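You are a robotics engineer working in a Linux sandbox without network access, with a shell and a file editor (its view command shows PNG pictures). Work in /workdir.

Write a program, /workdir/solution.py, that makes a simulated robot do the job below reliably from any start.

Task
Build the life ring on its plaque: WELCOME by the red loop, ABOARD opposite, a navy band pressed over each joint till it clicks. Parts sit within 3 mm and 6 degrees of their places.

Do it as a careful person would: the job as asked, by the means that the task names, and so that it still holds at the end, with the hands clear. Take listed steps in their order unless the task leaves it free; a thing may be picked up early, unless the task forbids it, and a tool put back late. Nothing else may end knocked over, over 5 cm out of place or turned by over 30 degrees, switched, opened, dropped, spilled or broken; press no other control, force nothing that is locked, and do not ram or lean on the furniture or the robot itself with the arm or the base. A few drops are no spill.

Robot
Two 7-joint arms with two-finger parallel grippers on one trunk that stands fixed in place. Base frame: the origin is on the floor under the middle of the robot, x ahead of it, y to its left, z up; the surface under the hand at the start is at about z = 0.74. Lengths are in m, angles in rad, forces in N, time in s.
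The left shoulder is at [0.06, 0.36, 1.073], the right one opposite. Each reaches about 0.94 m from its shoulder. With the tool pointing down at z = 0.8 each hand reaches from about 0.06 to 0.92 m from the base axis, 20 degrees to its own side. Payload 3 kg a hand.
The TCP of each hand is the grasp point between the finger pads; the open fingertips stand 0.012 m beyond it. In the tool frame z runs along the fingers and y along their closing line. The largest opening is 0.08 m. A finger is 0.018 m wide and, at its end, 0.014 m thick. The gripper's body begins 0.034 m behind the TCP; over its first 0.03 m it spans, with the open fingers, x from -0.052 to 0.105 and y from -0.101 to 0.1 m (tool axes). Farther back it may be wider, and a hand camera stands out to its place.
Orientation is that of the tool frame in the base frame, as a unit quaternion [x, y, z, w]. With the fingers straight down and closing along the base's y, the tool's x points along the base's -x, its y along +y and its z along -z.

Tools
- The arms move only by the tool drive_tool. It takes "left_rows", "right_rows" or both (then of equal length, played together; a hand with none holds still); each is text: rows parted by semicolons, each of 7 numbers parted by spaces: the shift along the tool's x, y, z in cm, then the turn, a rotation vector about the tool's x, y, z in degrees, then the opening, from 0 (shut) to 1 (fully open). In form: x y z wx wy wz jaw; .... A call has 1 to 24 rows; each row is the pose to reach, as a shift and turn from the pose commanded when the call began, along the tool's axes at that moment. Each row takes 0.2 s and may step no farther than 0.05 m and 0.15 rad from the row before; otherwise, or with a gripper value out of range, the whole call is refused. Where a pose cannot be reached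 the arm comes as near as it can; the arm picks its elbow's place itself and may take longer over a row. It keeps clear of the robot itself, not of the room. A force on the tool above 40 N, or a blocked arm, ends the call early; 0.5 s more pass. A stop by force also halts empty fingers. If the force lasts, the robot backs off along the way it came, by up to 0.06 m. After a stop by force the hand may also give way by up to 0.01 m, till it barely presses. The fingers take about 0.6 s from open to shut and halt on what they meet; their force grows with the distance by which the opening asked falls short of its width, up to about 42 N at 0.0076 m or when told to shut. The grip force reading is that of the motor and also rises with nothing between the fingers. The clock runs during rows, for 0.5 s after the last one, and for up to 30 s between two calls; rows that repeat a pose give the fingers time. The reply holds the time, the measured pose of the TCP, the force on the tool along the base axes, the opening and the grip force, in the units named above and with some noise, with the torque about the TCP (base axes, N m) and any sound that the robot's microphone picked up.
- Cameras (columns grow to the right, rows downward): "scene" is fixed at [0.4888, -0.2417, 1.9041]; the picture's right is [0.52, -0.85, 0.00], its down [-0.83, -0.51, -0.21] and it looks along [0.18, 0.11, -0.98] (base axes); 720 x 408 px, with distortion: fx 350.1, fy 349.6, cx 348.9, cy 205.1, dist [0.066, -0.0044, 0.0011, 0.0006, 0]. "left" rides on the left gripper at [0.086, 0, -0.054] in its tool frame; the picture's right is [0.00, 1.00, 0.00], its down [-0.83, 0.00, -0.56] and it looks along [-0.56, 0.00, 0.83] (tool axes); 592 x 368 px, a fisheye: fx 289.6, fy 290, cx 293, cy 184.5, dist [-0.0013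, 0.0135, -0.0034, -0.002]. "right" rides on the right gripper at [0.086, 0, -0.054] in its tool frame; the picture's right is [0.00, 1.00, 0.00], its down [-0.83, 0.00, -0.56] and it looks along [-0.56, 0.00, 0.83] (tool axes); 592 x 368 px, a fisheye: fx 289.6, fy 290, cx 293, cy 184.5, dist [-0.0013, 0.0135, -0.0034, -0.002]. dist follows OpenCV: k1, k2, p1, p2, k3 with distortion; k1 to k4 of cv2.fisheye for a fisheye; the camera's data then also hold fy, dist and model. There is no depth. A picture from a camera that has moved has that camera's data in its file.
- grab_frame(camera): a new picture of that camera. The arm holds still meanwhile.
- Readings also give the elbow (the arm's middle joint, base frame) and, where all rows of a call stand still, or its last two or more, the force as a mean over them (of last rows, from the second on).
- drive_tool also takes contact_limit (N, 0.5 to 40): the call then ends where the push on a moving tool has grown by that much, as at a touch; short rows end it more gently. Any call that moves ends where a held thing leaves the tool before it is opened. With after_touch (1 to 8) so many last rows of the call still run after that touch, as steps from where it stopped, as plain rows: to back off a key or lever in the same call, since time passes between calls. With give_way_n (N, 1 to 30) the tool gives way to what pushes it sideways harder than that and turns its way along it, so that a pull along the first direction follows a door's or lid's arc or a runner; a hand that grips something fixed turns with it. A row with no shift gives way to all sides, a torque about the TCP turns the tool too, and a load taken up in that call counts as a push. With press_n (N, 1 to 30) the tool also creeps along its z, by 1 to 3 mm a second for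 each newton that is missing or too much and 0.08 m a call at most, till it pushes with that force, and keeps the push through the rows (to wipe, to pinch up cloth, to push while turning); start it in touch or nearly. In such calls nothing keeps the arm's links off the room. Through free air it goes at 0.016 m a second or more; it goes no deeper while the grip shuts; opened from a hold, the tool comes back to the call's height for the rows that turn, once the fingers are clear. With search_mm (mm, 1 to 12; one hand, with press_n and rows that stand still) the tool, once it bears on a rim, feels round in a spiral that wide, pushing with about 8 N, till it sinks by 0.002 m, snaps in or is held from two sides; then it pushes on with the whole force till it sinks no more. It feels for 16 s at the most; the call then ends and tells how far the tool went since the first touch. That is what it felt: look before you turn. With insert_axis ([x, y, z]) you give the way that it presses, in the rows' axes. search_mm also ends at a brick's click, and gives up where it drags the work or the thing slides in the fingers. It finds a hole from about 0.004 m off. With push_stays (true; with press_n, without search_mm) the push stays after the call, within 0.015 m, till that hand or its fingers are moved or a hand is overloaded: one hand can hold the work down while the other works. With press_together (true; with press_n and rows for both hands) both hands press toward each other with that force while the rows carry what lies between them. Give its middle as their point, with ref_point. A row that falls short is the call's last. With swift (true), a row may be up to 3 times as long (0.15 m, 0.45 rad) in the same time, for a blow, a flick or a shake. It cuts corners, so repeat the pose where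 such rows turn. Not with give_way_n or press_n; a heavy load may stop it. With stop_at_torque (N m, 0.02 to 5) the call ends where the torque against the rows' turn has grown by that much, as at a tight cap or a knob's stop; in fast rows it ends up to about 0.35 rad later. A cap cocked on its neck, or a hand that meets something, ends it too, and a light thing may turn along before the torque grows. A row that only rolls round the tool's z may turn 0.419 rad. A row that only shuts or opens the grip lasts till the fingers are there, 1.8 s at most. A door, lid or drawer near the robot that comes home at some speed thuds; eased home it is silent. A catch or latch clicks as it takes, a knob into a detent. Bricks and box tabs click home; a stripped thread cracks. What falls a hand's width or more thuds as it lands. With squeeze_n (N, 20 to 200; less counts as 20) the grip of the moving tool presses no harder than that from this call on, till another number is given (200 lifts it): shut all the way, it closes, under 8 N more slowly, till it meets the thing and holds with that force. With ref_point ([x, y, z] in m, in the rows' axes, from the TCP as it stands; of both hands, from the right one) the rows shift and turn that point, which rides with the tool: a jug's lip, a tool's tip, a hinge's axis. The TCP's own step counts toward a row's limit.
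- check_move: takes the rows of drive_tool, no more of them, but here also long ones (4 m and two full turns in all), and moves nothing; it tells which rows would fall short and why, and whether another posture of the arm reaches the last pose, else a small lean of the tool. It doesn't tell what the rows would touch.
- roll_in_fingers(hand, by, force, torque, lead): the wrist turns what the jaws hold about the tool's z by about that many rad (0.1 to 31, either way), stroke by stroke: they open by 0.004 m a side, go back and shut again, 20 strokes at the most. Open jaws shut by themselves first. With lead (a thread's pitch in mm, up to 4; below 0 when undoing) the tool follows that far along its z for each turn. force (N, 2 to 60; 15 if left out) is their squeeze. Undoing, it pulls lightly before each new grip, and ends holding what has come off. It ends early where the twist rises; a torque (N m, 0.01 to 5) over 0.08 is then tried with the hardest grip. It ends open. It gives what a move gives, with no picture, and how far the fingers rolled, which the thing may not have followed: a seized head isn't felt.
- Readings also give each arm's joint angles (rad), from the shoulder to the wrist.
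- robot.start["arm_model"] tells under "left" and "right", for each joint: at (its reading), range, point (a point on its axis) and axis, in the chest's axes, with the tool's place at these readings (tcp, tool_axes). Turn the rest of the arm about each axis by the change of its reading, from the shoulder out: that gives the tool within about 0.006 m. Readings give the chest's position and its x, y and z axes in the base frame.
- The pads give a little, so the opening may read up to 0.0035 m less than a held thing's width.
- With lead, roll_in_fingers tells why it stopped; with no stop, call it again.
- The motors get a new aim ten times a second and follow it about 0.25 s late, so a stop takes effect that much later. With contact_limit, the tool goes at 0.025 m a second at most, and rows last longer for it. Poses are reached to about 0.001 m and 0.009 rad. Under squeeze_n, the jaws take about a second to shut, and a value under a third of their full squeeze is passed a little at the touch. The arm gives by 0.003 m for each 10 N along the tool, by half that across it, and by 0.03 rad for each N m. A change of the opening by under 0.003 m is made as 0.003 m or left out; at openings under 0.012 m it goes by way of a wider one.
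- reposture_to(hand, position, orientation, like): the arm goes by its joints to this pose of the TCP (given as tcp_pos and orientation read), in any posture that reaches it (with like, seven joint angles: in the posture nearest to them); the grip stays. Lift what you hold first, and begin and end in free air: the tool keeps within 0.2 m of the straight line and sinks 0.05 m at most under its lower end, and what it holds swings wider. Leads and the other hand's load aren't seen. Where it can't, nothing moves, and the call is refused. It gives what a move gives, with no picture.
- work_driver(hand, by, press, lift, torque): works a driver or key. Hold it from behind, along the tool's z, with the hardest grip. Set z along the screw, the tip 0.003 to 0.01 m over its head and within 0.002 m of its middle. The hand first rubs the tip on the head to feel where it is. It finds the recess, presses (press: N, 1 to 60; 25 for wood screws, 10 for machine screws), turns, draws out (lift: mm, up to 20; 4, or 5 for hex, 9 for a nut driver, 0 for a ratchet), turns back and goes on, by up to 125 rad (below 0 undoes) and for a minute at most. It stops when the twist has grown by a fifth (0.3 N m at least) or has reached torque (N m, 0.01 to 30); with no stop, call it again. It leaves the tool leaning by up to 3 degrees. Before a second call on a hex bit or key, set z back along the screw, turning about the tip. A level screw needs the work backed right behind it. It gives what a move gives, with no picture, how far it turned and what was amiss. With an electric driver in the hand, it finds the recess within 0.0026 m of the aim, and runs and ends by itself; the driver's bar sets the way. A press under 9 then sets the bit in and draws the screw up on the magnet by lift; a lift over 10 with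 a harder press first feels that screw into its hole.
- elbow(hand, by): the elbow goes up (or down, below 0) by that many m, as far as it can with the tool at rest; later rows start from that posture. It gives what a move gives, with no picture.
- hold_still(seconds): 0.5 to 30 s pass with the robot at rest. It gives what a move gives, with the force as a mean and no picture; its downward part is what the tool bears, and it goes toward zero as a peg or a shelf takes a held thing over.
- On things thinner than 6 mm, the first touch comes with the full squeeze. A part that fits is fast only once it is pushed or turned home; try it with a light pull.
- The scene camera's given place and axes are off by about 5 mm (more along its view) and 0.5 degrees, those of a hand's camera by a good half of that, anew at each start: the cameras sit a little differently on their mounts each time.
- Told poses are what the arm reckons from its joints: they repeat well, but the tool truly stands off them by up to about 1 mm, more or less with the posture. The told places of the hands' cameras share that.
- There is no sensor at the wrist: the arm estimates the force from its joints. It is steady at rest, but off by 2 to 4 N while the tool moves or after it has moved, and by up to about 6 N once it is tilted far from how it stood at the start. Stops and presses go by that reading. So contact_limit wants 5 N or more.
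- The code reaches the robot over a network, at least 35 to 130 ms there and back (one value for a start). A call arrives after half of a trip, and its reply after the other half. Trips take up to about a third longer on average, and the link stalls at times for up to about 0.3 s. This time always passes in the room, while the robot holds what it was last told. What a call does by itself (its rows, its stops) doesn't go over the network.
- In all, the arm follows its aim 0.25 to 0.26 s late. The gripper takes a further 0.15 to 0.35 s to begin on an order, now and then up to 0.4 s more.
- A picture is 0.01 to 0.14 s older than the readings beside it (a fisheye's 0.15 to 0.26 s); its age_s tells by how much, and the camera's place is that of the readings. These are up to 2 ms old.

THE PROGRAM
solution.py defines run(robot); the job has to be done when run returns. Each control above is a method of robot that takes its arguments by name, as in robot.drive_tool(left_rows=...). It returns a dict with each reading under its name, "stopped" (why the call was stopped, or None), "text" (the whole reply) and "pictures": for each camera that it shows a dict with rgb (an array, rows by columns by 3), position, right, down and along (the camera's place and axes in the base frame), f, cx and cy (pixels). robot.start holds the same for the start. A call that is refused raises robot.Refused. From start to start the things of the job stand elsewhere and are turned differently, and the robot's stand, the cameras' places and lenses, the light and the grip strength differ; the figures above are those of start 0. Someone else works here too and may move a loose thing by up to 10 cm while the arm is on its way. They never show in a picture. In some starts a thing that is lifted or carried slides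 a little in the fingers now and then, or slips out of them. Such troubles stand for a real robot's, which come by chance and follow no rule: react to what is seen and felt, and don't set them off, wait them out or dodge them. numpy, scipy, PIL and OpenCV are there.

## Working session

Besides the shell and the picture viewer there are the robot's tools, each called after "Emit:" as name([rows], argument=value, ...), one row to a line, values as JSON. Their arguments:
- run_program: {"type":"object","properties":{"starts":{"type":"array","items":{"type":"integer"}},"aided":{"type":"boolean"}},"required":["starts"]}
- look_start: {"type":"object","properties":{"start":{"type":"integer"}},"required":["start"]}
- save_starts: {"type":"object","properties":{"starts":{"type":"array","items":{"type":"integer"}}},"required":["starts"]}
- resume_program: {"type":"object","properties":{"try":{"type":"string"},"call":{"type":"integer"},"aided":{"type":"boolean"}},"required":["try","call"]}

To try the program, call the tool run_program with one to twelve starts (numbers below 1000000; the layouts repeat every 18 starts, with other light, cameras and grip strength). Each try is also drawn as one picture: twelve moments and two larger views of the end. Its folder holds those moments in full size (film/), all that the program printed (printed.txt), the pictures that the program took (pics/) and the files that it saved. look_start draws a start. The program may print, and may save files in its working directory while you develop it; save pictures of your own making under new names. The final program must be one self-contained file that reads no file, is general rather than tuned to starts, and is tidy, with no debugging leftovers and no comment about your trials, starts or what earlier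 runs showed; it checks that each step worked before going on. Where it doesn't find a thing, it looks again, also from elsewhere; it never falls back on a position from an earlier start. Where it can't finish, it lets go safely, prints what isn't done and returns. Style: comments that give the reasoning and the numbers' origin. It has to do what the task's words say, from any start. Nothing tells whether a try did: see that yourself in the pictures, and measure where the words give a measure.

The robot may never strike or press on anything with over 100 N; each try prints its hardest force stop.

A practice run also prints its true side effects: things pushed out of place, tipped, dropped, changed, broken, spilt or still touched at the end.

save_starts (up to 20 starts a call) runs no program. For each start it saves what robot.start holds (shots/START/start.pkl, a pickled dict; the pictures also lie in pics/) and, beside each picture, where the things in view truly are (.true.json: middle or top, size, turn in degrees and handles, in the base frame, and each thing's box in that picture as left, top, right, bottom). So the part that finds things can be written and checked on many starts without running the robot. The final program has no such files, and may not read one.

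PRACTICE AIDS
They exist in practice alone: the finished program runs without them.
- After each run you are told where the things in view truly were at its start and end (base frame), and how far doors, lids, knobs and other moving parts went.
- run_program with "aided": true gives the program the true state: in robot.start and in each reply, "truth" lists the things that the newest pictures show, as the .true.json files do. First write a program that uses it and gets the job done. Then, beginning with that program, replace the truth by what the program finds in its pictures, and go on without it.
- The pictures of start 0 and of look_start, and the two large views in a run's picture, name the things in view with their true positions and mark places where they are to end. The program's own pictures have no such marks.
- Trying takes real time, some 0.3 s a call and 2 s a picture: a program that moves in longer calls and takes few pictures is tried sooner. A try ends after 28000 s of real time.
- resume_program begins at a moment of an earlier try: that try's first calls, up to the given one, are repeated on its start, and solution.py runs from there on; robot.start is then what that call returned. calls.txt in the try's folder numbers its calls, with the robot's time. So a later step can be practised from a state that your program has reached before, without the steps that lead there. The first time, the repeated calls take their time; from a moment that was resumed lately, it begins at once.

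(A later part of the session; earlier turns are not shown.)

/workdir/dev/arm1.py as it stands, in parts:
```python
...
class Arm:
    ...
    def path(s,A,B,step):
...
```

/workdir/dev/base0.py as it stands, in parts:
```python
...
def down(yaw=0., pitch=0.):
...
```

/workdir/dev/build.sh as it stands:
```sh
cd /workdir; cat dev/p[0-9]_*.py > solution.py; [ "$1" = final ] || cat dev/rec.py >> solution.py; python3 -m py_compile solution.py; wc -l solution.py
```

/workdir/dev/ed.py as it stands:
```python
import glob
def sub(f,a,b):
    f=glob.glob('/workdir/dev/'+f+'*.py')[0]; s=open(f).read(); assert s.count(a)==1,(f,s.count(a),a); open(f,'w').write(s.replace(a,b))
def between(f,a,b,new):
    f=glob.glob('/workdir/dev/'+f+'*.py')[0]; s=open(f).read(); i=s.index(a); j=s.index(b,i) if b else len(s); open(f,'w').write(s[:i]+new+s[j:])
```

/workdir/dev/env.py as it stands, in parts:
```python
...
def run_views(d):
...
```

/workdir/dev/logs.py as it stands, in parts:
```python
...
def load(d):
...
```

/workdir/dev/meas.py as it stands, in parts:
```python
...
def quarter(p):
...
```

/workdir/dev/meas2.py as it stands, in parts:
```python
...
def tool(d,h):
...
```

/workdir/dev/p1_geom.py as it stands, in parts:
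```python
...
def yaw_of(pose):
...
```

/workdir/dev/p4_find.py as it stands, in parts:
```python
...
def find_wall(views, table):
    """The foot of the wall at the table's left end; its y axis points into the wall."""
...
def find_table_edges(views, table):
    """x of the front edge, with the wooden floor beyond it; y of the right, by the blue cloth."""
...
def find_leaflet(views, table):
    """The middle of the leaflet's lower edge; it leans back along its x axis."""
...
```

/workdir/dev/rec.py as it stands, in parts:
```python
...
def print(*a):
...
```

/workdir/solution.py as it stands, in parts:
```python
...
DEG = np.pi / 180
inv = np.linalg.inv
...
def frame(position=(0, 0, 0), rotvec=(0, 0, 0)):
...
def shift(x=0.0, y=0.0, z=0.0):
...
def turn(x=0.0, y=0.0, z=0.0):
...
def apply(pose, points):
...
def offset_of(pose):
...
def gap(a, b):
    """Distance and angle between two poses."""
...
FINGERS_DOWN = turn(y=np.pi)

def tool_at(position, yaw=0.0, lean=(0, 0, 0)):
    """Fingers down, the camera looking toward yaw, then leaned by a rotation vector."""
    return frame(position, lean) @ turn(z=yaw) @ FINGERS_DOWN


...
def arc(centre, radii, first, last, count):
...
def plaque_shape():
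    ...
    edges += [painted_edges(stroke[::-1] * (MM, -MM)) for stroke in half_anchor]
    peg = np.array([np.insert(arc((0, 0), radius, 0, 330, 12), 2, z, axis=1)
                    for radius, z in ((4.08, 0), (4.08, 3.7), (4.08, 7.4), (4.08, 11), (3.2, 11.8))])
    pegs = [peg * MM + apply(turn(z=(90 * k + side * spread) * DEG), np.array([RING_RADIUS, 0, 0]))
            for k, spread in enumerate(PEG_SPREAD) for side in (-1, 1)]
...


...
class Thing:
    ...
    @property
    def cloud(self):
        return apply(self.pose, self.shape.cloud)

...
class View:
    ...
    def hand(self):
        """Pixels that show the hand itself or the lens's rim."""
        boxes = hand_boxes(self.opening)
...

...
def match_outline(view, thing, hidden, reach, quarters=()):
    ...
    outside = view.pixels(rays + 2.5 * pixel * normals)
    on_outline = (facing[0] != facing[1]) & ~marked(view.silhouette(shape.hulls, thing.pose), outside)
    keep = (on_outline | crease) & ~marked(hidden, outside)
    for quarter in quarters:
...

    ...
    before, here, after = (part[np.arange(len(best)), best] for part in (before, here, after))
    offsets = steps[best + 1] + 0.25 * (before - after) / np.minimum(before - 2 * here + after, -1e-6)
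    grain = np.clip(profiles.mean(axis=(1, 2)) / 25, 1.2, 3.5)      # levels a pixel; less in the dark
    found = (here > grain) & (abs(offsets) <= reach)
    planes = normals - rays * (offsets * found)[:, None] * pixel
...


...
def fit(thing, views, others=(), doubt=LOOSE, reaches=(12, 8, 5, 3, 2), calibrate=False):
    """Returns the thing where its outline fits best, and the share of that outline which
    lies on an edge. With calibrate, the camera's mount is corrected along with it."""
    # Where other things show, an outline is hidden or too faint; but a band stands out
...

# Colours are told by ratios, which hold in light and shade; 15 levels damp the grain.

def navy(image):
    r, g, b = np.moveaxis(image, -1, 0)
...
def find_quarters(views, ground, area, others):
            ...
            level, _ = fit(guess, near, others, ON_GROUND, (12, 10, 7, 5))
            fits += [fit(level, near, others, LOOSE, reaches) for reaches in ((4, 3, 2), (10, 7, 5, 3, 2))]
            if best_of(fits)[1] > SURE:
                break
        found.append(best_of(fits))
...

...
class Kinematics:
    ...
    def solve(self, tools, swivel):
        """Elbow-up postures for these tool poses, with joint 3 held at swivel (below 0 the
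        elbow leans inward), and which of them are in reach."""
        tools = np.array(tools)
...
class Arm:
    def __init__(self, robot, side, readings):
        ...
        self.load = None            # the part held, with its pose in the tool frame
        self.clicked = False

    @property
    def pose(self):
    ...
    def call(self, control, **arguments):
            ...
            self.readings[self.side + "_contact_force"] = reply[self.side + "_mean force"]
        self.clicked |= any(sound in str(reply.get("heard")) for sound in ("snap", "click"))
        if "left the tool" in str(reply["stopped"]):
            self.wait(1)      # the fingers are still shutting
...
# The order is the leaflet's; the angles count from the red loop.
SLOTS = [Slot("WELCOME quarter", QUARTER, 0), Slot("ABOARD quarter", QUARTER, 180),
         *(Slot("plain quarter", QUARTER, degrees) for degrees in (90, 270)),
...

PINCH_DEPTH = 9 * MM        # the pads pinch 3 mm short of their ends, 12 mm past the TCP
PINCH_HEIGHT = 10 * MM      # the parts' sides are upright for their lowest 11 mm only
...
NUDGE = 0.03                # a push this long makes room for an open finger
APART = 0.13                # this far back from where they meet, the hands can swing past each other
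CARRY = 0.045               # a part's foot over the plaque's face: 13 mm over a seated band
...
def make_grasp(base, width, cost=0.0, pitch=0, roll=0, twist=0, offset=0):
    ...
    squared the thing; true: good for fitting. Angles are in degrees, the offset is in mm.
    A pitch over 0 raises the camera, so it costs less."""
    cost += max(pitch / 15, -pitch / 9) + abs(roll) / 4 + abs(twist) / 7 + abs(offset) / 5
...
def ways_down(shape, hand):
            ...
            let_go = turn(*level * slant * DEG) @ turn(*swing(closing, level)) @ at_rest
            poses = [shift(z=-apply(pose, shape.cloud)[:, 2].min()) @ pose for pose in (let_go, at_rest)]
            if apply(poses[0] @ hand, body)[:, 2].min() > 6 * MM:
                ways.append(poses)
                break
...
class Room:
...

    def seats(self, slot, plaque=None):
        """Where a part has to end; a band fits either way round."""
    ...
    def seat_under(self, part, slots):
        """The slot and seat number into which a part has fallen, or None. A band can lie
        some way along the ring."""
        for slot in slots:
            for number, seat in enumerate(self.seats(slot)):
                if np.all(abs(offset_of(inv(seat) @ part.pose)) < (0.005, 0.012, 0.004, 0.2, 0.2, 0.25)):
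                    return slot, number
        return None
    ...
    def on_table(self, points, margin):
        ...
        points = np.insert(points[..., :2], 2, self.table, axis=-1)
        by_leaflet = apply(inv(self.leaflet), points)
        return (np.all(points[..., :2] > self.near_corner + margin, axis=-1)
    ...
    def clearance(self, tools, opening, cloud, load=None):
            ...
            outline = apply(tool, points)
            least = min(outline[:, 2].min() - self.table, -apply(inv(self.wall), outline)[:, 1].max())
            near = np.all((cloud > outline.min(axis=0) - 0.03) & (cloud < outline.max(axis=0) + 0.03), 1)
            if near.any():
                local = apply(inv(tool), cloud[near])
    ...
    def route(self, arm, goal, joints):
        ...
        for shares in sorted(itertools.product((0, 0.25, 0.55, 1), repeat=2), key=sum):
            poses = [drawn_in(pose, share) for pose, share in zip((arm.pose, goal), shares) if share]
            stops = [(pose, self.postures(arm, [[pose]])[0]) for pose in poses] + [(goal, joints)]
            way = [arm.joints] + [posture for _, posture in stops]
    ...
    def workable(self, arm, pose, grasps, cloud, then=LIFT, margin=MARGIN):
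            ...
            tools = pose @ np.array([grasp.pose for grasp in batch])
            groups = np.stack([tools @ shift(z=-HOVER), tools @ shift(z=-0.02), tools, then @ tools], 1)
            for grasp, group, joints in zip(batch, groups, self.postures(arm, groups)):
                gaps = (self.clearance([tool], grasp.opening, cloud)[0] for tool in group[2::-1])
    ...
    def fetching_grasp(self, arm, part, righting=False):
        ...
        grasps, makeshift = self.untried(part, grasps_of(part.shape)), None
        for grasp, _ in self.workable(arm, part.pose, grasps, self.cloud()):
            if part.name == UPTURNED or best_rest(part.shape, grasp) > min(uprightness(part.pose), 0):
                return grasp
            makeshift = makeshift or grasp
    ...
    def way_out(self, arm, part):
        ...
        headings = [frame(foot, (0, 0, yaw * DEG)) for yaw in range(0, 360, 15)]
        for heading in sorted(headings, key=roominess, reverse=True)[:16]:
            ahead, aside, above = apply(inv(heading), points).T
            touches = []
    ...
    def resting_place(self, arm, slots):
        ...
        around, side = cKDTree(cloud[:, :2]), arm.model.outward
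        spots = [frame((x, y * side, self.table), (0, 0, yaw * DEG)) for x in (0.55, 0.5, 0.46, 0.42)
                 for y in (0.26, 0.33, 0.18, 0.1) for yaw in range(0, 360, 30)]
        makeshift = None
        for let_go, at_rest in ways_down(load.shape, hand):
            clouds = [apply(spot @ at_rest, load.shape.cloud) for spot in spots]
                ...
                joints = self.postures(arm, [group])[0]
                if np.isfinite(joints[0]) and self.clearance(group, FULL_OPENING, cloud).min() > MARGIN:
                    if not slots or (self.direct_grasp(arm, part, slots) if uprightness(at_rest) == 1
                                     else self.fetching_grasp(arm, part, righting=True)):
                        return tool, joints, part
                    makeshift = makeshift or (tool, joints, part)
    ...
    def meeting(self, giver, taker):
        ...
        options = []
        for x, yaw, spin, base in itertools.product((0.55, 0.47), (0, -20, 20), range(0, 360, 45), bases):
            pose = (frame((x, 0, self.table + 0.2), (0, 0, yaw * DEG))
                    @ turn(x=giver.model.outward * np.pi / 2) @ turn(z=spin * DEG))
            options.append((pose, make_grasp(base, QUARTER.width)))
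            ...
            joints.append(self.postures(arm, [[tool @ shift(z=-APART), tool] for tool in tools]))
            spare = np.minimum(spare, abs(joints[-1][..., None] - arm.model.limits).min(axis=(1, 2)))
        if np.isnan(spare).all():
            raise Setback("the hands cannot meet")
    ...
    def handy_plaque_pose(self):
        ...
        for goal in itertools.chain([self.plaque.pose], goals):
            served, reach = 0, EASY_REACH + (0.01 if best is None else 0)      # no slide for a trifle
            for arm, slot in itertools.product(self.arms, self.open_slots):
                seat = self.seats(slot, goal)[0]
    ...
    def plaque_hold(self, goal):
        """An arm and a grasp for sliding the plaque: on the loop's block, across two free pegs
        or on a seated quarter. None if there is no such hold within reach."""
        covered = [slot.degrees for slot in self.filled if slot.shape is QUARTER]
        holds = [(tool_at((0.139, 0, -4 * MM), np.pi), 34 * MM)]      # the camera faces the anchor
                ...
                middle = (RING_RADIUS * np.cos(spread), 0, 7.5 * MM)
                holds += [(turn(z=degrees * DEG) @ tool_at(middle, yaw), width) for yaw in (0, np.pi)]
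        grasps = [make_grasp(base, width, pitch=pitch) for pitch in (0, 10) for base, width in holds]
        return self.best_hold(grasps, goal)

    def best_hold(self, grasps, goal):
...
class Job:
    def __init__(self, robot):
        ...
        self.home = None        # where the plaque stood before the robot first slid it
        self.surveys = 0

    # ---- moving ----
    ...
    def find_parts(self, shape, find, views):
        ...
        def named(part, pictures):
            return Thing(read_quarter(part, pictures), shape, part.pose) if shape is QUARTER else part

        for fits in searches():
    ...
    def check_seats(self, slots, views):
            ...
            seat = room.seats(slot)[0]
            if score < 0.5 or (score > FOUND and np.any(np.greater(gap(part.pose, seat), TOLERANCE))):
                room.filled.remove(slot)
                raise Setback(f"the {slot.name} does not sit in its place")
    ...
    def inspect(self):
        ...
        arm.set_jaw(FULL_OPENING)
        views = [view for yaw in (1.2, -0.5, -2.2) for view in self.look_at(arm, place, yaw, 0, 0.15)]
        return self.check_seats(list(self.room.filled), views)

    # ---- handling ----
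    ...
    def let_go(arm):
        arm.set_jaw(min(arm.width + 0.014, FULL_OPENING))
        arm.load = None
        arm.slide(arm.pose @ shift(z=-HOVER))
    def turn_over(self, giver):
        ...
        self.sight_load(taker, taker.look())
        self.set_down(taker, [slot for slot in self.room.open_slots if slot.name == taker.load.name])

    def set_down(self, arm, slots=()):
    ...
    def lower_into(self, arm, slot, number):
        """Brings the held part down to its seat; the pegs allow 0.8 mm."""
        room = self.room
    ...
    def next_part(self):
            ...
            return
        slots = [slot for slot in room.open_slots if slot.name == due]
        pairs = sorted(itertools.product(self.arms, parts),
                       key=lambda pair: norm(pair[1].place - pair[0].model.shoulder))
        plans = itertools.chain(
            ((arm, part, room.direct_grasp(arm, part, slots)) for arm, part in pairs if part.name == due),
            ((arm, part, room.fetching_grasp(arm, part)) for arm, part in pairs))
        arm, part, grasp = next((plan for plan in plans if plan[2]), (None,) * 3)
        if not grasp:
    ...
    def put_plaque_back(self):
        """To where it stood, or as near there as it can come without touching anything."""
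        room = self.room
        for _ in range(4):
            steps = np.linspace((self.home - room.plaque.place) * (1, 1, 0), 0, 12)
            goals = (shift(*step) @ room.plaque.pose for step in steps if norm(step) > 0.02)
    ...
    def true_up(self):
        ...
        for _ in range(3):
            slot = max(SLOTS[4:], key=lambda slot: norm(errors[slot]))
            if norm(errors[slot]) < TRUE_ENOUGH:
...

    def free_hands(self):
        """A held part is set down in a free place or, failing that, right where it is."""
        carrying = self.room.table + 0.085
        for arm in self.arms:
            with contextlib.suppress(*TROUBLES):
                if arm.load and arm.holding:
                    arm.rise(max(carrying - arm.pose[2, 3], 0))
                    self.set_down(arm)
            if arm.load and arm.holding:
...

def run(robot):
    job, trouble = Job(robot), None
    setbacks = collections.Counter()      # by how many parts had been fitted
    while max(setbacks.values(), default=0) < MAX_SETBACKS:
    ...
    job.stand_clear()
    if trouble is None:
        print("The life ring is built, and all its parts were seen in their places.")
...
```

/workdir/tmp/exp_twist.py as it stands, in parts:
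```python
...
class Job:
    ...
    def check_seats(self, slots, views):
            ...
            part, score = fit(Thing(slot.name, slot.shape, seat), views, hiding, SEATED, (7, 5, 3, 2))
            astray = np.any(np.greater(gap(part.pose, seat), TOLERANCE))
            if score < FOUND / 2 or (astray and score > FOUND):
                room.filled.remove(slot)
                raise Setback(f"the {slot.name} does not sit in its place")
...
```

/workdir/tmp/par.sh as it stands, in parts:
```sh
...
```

```bash
cd /workdir && cp -r dev tmp/dev_029 && cat > tmp/e.py <<'E'
import sys; sys.path.insert(0,'/workdir/dev')
from ed import *
sub('p1','''def tool_at(position, yaw=0.0, lean=(0, 0, 0)):
    """Fingers down, the camera looking toward yaw, then leaned by a rotation vector."""
    return frame(position, lean) @ turn(z=yaw) @ FINGERS_DOWN''','''def tool_at(position, yaw=0.0):
    """Fingers down, the camera looking toward yaw."""
    return frame(position, (0, 0, yaw)) @ FINGERS_DOWN''')
sub('p2','''    peg = np.array([np.insert(arc((0, 0), radius, 0, 330, 12), 2, z, axis=1)
                    for radius, z in ((4.08, 0), (4.08, 3.7), (4.08, 7.4), (4.08, 11), (3.2, 11.8))])
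''','''    rings = (4.08, 0), (4.08, 3.7), (4.08, 7.4), (4.08, 11), (3.2, 11.8)      # its top is chamfered
    peg = np.array([np.insert(arc((0, 0), r, 0, 330, 12), 2, z, axis=1) for r, z in rings])
''')
sub('p3','''    on_outline = (facing[0] != facing[1]) & ~marked(view.silhouette(shape.hulls, thing.pose), outside)
''','''    itself = view.silhouette(shape.hulls, thing.pose)
    on_outline = (facing[0] != facing[1]) & ~marked(itself, outside)
''')
between('p3','    offsets = steps[best + 1]','    found = (here > grain)','''    bend = np.minimum(before - 2 * here + after, -1e-6)
    offsets = steps[best + 1] + 0.25 * (before - after) / bend      # a parabola's peak
    grain = np.clip(profiles.mean(axis=(1, 2)) / 25, 1.2, 3.5)      # in levels; less in the dark
''')
sub('p4','''            fits += [fit(level, near, others, LOOSE, reaches) for reaches in ((4, 3, 2), (10, 7, 5, 3, 2))]
''','''            fits += [fit(level, near, others, LOOSE, reaches)
                     for reaches in ((4, 3, 2), (10, 7, 5, 3, 2))]
''')
sub('p6','# this far back from where they meet, the hands can swing past each other','# this far back from their meeting, the hands can swing past each other')
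sub('p6','''            poses = [shift(z=-apply(pose, shape.cloud)[:, 2].min()) @ pose for pose in (let_go, at_rest)]
''','''            poses = [shift(z=-apply(pose, shape.cloud)[:, 2].min()) @ pose
                     for pose in (let_go, at_rest)]
''')
sub('p6','''        for slot in slots:
            for number, seat in enumerate(self.seats(slot)):
                if np.all(abs(offset_of(inv(seat) @ part.pose)) < (0.005, 0.012, 0.004, 0.2, 0.2, 0.25)):
''','''        leeway = 0.005, 0.012, 0.004, 0.2, 0.2, 0.25
        for slot in slots:
            for number, seat in enumerate(self.seats(slot)):
                if np.all(abs(offset_of(inv(seat) @ part.pose)) < leeway):
''')
sub('p6','''A band can lie
        some way along the ring."""''','''A band may lie
        up to half its length along the ring."""''')
between('p6','        by_leaflet = apply','    def cloud(','''        back, aside, _ = np.moveaxis(apply(inv(self.leaflet), points), -1, 0)
        return (np.all(points[..., :2] > self.near_corner + margin, axis=-1)
                & (apply(inv(self.wall), points)[..., 1] < -margin)
                & ((back < -0.012) | (abs(aside) > LEAFLET_WIDTH / 2 + 0.012)))

''')
between('p6','            least = min(outline','            if near.any():','''            low, high = outline.min(axis=0), outline.max(axis=0)
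            least = min(low[2] - self.table, -apply(inv(self.wall), outline)[:, 1].max())
            near = np.all((cloud > low - 0.03) & (cloud < high + 0.03), axis=1)
''')
sub('p6','''            poses = [drawn_in(pose, share) for pose, share in zip((arm.pose, goal), shares) if share]
''','''            poses = [drawn_in(end, share) for end, share in zip((arm.pose, goal), shares) if share]
''')
sub('p6','''            groups = np.stack([tools @ shift(z=-HOVER), tools @ shift(z=-0.02), tools, then @ tools], 1)
''','''            way = [tools @ shift(z=-HOVER), tools @ shift(z=-0.02), tools, then @ tools]
            groups = np.stack(way, axis=1)
''')
sub('p6','''        for grasp, _ in self.workable(arm, part.pose, grasps, self.cloud()):
            if part.name == UPTURNED or best_rest(part.shape, grasp) > min(uprightness(part.pose), 0):
''','''        wanted = min(uprightness(part.pose) + 1, 1)
        for grasp, _ in self.workable(arm, part.pose, grasps, self.cloud()):
            if part.name == UPTURNED or best_rest(part.shape, grasp) >= wanted:
''')
between('p6','        spots = [frame((x, y * side','        makeshift = None\n        for let_go','''        spots = [frame((x, y * side, self.table), (0, 0, yaw * DEG))      # well within reach
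                 for x in (0.55, 0.5, 0.46, 0.42) for y in (0.26, 0.33, 0.18, 0.1)
                 for yaw in range(0, 360, 30)]

        def next_grasp(part):
            if uprightness(part.pose) == 1:
                return self.direct_grasp(arm, part, slots)
            return self.fetching_grasp(arm, part, righting=True)

''')
between('p6','                if np.isfinite(joints[0]) and self.clearance(group, FULL','                        return tool, joints, part','''                if (np.isfinite(joints[0])
                        and self.clearance(group, FULL_OPENING, cloud).min() > MARGIN):
                    if not slots or next_grasp(part):
''')
sub('p6','''        for x, yaw, spin, base in itertools.product((0.55, 0.47), (0, -20, 20), range(0, 360, 45), bases):
''','''        for x, yaw, spin, base in itertools.product(
                (0.55, 0.47), (0, -20, 20), range(0, 360, 45), bases):
''')
sub('p6','''            spare = np.minimum(spare, abs(joints[-1][..., None] - arm.model.limits).min(axis=(1, 2)))
''','''            to_limits = abs(joints[-1][..., None] - arm.model.limits)
            spare = np.minimum(spare, to_limits.min(axis=(1, 2)))
''')
sub('p6','''            served, reach = 0, EASY_REACH + (0.01 if best is None else 0)      # no slide for a trifle
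''','''            reach = EASY_REACH + (0.01 if best is None else 0)      # no slide for a trifle
            served = 0
''')
between('p6','                holds += [(turn(z=degrees * DEG) @ tool_at(middle','        return self.best_hold','''                holds += [(turn(z=degrees * DEG) @ tool_at(middle, yaw), width)
                          for yaw in (0, np.pi)]
        grasps = [make_grasp(*hold, pitch=pitch) for pitch in (0, 10) for hold in holds]
''')
sub('p7','''            return Thing(read_quarter(part, pictures), shape, part.pose) if shape is QUARTER else part
''','''            return part if shape is BAND else Thing(read_quarter(part, pictures), shape, part.pose)
''')
sub('p7','''            if score < 0.5 or (score > FOUND and np.any(np.greater(gap(part.pose, seat), TOLERANCE))):
''','''            astray = np.any(np.greater(gap(part.pose, seat), TOLERANCE))
            if score < 0.5 or (astray and score > FOUND):
''')
sub('p7','''        views = [view for yaw in (1.2, -0.5, -2.2) for view in self.look_at(arm, place, yaw, 0, 0.15)]
''','''        views = [view for yaw in (1.2, -0.5, -2.2)
                 for view in self.look_at(arm, place, yaw, distance=0.15)]      # the whole ring
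''')
sub('p7','''        self.set_down(taker, [slot for slot in self.room.open_slots if slot.name == taker.load.name])
''','''        self.set_down(taker, self.room.slots_for(taker.load.name))
''')
sub('p7','''        slots = [slot for slot in room.open_slots if slot.name == due]
''','''        slots = room.slots_for(due)
''')
sub('p6','''    def seats(self, slot''','''    def slots_for(self, name):
        return [slot for slot in self.open_slots if slot.name == name]

    def seats(self, slot''')
sub('p7','''            ((arm, part, room.direct_grasp(arm, part, slots)) for arm, part in pairs if part.name == due),
''','''            ((arm, part, room.direct_grasp(arm, part, slots))
             for arm, part in pairs if part.name == due),
''')
between('p7','    def free_hands','            with contextlib.suppress','''    def free_hands(self):
        """A held part is set down in a free place or, failing that, right where it is.
        A band in its seat is left there, as it may be fast."""
        carrying = self.room.table + 0.085      # plaque, CARRY and the TCP's height over a part
        for arm in self.arms:
            if arm.load and self.room.seat_under(arm.load.at(arm.pose @ arm.load.pose), BAND_SLOTS):
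                arm.load = None
''')
sub('p7','max(SLOTS[4:], key','max(BAND_SLOTS, key')
between('p6','SLOTS = [Slot("WELCOME','PINCH_DEPTH = 9','''BAND_SLOTS = [Slot("band", BAND, degrees) for degrees in (45, 135, 225, 315)]
SLOTS = [Slot("WELCOME quarter", QUARTER, 0), Slot("ABOARD quarter", QUARTER, 180),
         Slot("plain quarter", QUARTER, 90), Slot("plain quarter", QUARTER, 270), *BAND_SLOTS]

''')
sub('p5','''        self.clicked = False

''','''        self.clicked = False        # since it took that part
        self.clicks = 0             # in all

''')
sub('p5','''        self.clicked |= any(sound in str(reply.get("heard")) for sound in ("snap", "click"))
''','''        if any(sound in str(reply.get("heard")) for sound in ("snap", "click")):
            self.clicked = True
            self.clicks += 1
''')
between('p7','    if trouble is None:',None,'''    if trouble is not None:
        missing = [f"{slot.name} at {slot.degrees} degrees" for slot in job.room.open_slots]
        print(f"Not done: {', '.join(missing) or 'putting the plaque back and the last check'}"
              f" ({trouble}).")
    elif sum(arm.clicks for arm in job.arms) < len(BAND_SLOTS):
        print("All parts were seen in their places, but not every band was heard to click.")
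    else:
        print("The life ring is built: all parts were seen in their places, and the bands clicked.")
''')
E
python3 tmp/e.py && sh dev/build.sh final; awk 'length>100 {print FILENAME":"FNR": "$0}' dev/p*.py; grep -n "^$" solution.py | awk -F: '{if($1==p+1)c++; else c=1; p=$1; if(c>2)print "triple blank",$1}'; sed -n 1,22p solution.py; grep -n -B2 "^# -----" solution.py | head -50 | cut -c1-60
```

```text
1912 solution.py
"""Builds the life ring on its plaque.

The steps follow the leaflet: WELCOME by the red loop, ABOARD opposite, the two plain
quarters, then a navy band pressed over each joint till it clicks.

The pegs leave under 1 mm of play, far less than the cameras are off on their mounts. So
the hand cameras are first calibrated on the plaque's anchor, and a held part is measured
against the plaque in one picture just before it goes down. A plaque that stands too far
away is slid nearer, and back at the end. A part that cannot be taken with a grasp fit for
mounting is first set down in front of the robot.

Every step is checked by sight, opening, force or sound. One that fails raises a Setback:
the hands are freed, the table is surveyed anew, and the job goes on from what is found.
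"""

import collections
import contextlib
import functools
import itertools

import cv2
import numpy as np
31-
32-
33:# -------------------------------------------------------
34-# Poses (4 x 4 matrices)
35:# -------------------------------------------------------
--
100-
101-
102:# ------------------------------------------------------
--
104-# A part's frame: origin under its middle, x out from th
105-# ring, z up. The plaque's frame: origin in the middle o
106:# ------------------------------------------------------
--
285-
286-
287:# ------------------------------------------------------
288-# Measuring: a shape's outline is fitted to the edges in
289:# ------------------------------------------------------
--
495-
496-
497:# ------------------------------------------------------
498-# Finding: the pictures are laid out as seen from above 
499:# ------------------------------------------------------
--
739-
740-
741:# ------------------------------------------------------
742-# Arms
743:# ------------------------------------------------------
--
934-
935-
936:# ------------------------------------------------------
937-# Planning
938:# ------------------------------------------------------
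--
1372-        return min(options, key=lambda option: option[0
1373-
1374:# -----------------------------------------------------
1375-# The job
1376:# -----------------------------------------------------
```

```bash
cd /workdir && echo >> dev/p6_plan.py && cat > tmp/w.py <<'E'
import sys; A=sys.argv[1:]; sys.argv=sys.argv[:1]
exec(open('/workdir/tmp/u8.py').read())
for lay in map(int,A):
    R=[]
    for d in sorted(glob.glob('/workdir/runs/0[12]*')):
        b=d.split('/')[-1]
        if b[:3] not in ('019','023','027','028','029') or int(b.split('start')[1])%18!=lay: continue
        arms,V=run_views(b)
        for n,_ in surveys(b)[:5]:
            W=[v for v in V if v.n<=n and v.tool[2,3]>0.99][-8:]
            w,l,c=find_wall(W,0.74),find_leaflet(W,0.74),find_table_edges(W,0.74)
            wy=lambda x:w[1,3]+(x-w[0,3])*np.tan(yaw_of(w))
            R.append([wy(0.3),wy(0.8),l[0,3],l[1,3],yaw_of(l)/DEG/1000,*c])
    R=np.array(R)*1000; m=np.median(R,0)
    print(lay,len(R),' '.join('%.0f(%+.0f%+.0f)'%x for x in zip(m,R.min(0)-m,R.max(0)-m)),flush=True)
E
timeout 560 sh tmp/par.sh tmp/w.py
```

```text
0 10 538(+0+0) 538(+0+0) 960(+0+2) -14(-4+1) 0(-1+1) 368(+0+0) -600(-2+0)
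1 6 538(+0+0) 538(+0+0) 962(+0+0) -78(+0+0) 0(-0+0) 368(-2+0) -600(+0+0)
2 8 638(+0+0) 638(+0+0) 817(-2+0) 68(-2+3) 0(-0+1) 300(+0+8) -506(-6+6)
3 11 538(+0+2) 538(+0+2) 930(+0+8) -145(-2+3) 2(-3+1) 368(+0+0) -602(+0+2)
4 3 540(-2+0) 540(-2+0) 935(+0+2) 3(+0+0) 0(-0-0) 368(+0+0) -602(+0+2)
5 3 635(+0+2) 635(+0+2) 867(-2+0) 65(+0+2) 0(-0-0) 310(-10+8) -502(+0+0)
6 10 588(-3+0) 588(-3+0) 915(+0+2) 30(+0+0) -1(+0+0) 318(+0+2) -550(-2+0)
7 3 588(+0+0) 588(+0+0) 918(-2+0) 22(+0+3) -1(+0+1) 320(+0+0) -550(-2+0)
8 3 638(+0+0) 638(+0+0) 808(+0+2) 133(+0+7) -2(+0+0) 310(-2+0) -515(+0+2)
9 11 588(+0+2) 588(+0+2) 918(+0+2) -50(-3+0) -3(-1+0) 368(-2+2) -550(-2+0)
10 10 538(+0+0) 538(+0+0) 845(-2+0) 3(+0+2) 0(-0-0) 300(+0+12) -600(-2+0)
11 6 638(-2+0) 638(-2+0) 883(-3+0) 156(-4+1) -8(+0+0) 320(+0+0) -504(-1+4)
12 2 638(+0+0) 638(+0+0) 886(-1+1) 149(-1+1) -2(+0+0) 320(+0+0) -501(-1+1)
13 10 638(+0+0) 638(+0+0) 964(-4+1) 170(+0+0) 2(+0+0) 368(+0+0) -502(-3+2)
14 6 538(+0+0) 538(+0+0) 865(+0+2) -39(-1+1) -2(-0+0) 300(+0+10) -600(-2+0)
15 11 638(+0+3) 638(+0+3) 950(-2+2) 162(-2+0) 4(+0+1) 368(+0+0) -502(-3+2)
16 9 538(+0+0) 538(+0+0) 890(+0+0) -25(+0+3) -2(+0+1) 320(-2+0) -600(+0+0)
17 7 538(+0+2) 538(+0+2) 958(+0+2) -85(-3+0) 0(-1-0) 368(-2+0) -602(-2+2)
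```

```bash
cd /workdir && cat > tmp/e.py <<'E'
import sys; sys.path.insert(0,'/workdir/dev')
from ed import *
sub('p3','''        """Pixels that show the hand itself or the lens's rim."""''','''        """Pixels that show the hand itself, or the lens's dark rim from 1.09 rad off its axis."""''')
sub('p3','''    lies on an edge. With calibrate, the camera's mount is corrected along with it."""''','''    lies on an edge. Edges are sought within ever shorter reaches (pixels), and stray ones
    are weighted down. With calibrate, the camera's mount is corrected along with it."""''')
sub('p4','''15 levels damp the grain.
''','''15 levels damp the grain.
# Each ramp spans the gap between a material's ratio and that of its surroundings.
''')
sub('p5','''        elbow leans inward), and which of them are in reach."""''','''        elbow leans inward), and which of them are in reach. It takes damped Newton steps from
        a half-stretched posture; a turn counts by the hand's length, 0.3 m."""''')
sub('p6','''    A pitch over 0 raises the camera, so it costs less."""''','''    The cost grows as the hand departs from upright and square; a pitch over 0 raises the camera,
    so it costs less. The jaws open 8 mm a side wider than the thing looks from that angle."""''')
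sub('p6','''        or on a seated quarter. None if there is no such hold within reach."""
''','''        or on a seated quarter. None if there is no such hold within reach. At the block the
        fingers stand just outside the rim and 7 mm over the table."""
''')
sub('p6','''        for heading in sorted(headings, key=roominess, reverse=True)[:16]:
''','''        for heading in sorted(headings, key=roominess, reverse=True)[:16]:      # not into a corner
''')
sub('p7','''        self.surveys = 0
''','''        self.surveys = 0        # made so far
''')
sub('p7','''        arm.set_jaw(min(arm.width + 0.014, FULL_OPENING))
''','''        arm.set_jaw(min(arm.width + 0.014, FULL_OPENING))      # within the 16 mm kept free for it
''')
sub('p7','''        """To where it stood, or as near there as it can come without touching anything."""
        room = self.room
        for _ in range(4):
''','''        """To within 0.02 m of where it stood, or as near as it can come without touching
        anything. It is not turned back, since a twist would force the ring out of true."""
        room = self.room
        for _ in range(5):      # slides of 0.06 m; it was brought in by 0.3 m at most
''')
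sub('p7','''def run(robot):
''','''def run(robot):
    """Starts over after each setback, until the ring is built or one part keeps failing."""
''')
sub('p7','''        """Brings the held part down to its seat; the pegs allow 0.8 mm."""''','''        """Brings the held part down to its seat. The pegs allow 0.8 mm, so it is measured
        once more from 5 mm over them, and again each time that it lands on top of them."""''')
E
python3 tmp/e.py && sh dev/build.sh final; awk 'length>100 {print FILENAME":"FNR": "$0}' dev/p*.py; grep -n -i "start[s ]\|trial\|run \|earlier\|debug\|truth\|open(" solution.py | grep "#\|\"\"\"\|open(" | cut -c1-140; ls runs/028_start53/pics | head -8; ls runs/028_start53/pics | tail -3; cat runs/028_start53/pics/$(ls runs/028_start53/pics | grep json | tail -1) | tr -d ' \n' | cut -c1-600
```

```text
1921 solution.py
73:    """Evenly spaced poses from start to goal, both included."""
120:    """edges: middle, run and both face normals of each mesh edge, to find the outline;
680:        # Its shaded foot shows poorly, so the fit starts with and without a board under it.
1249:                # The shut fingertips fit in a circle of 17 mm radius; they start 4 mm off.
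1901:    """Starts over after each setback, until the ring is built or one part keeps failing."""
000_left.json
000_left.png
000_right.json
000_right.png
000_scene.json
000_scene.png
007_left.json
007_left.png
506_left.png
509_left.json
509_left.png
{"position":[0.7305,0.0503,0.9588],"right":[0.4044,-0.9146,-0.0042],"down":[-0.7566,-0.3371,0.5602],"along":[-0.5138,-0.2234,-0.8284],"f":289.6,"cx":293.0,"cy":184.5,"fy":290.0,"dist":[-0.0013,0.0135,-0.0034,-0.002],"model":"fisheye","age_s":0.154}
```

```bash
cd /workdir && sed -i 's/"""Starts over after each setback, until/"""Looks again after each setback, until/' dev/p7_job.py && sh dev/build.sh final && cp solution.py tmp/solution_030.py
```

```text
1921 solution.py
```

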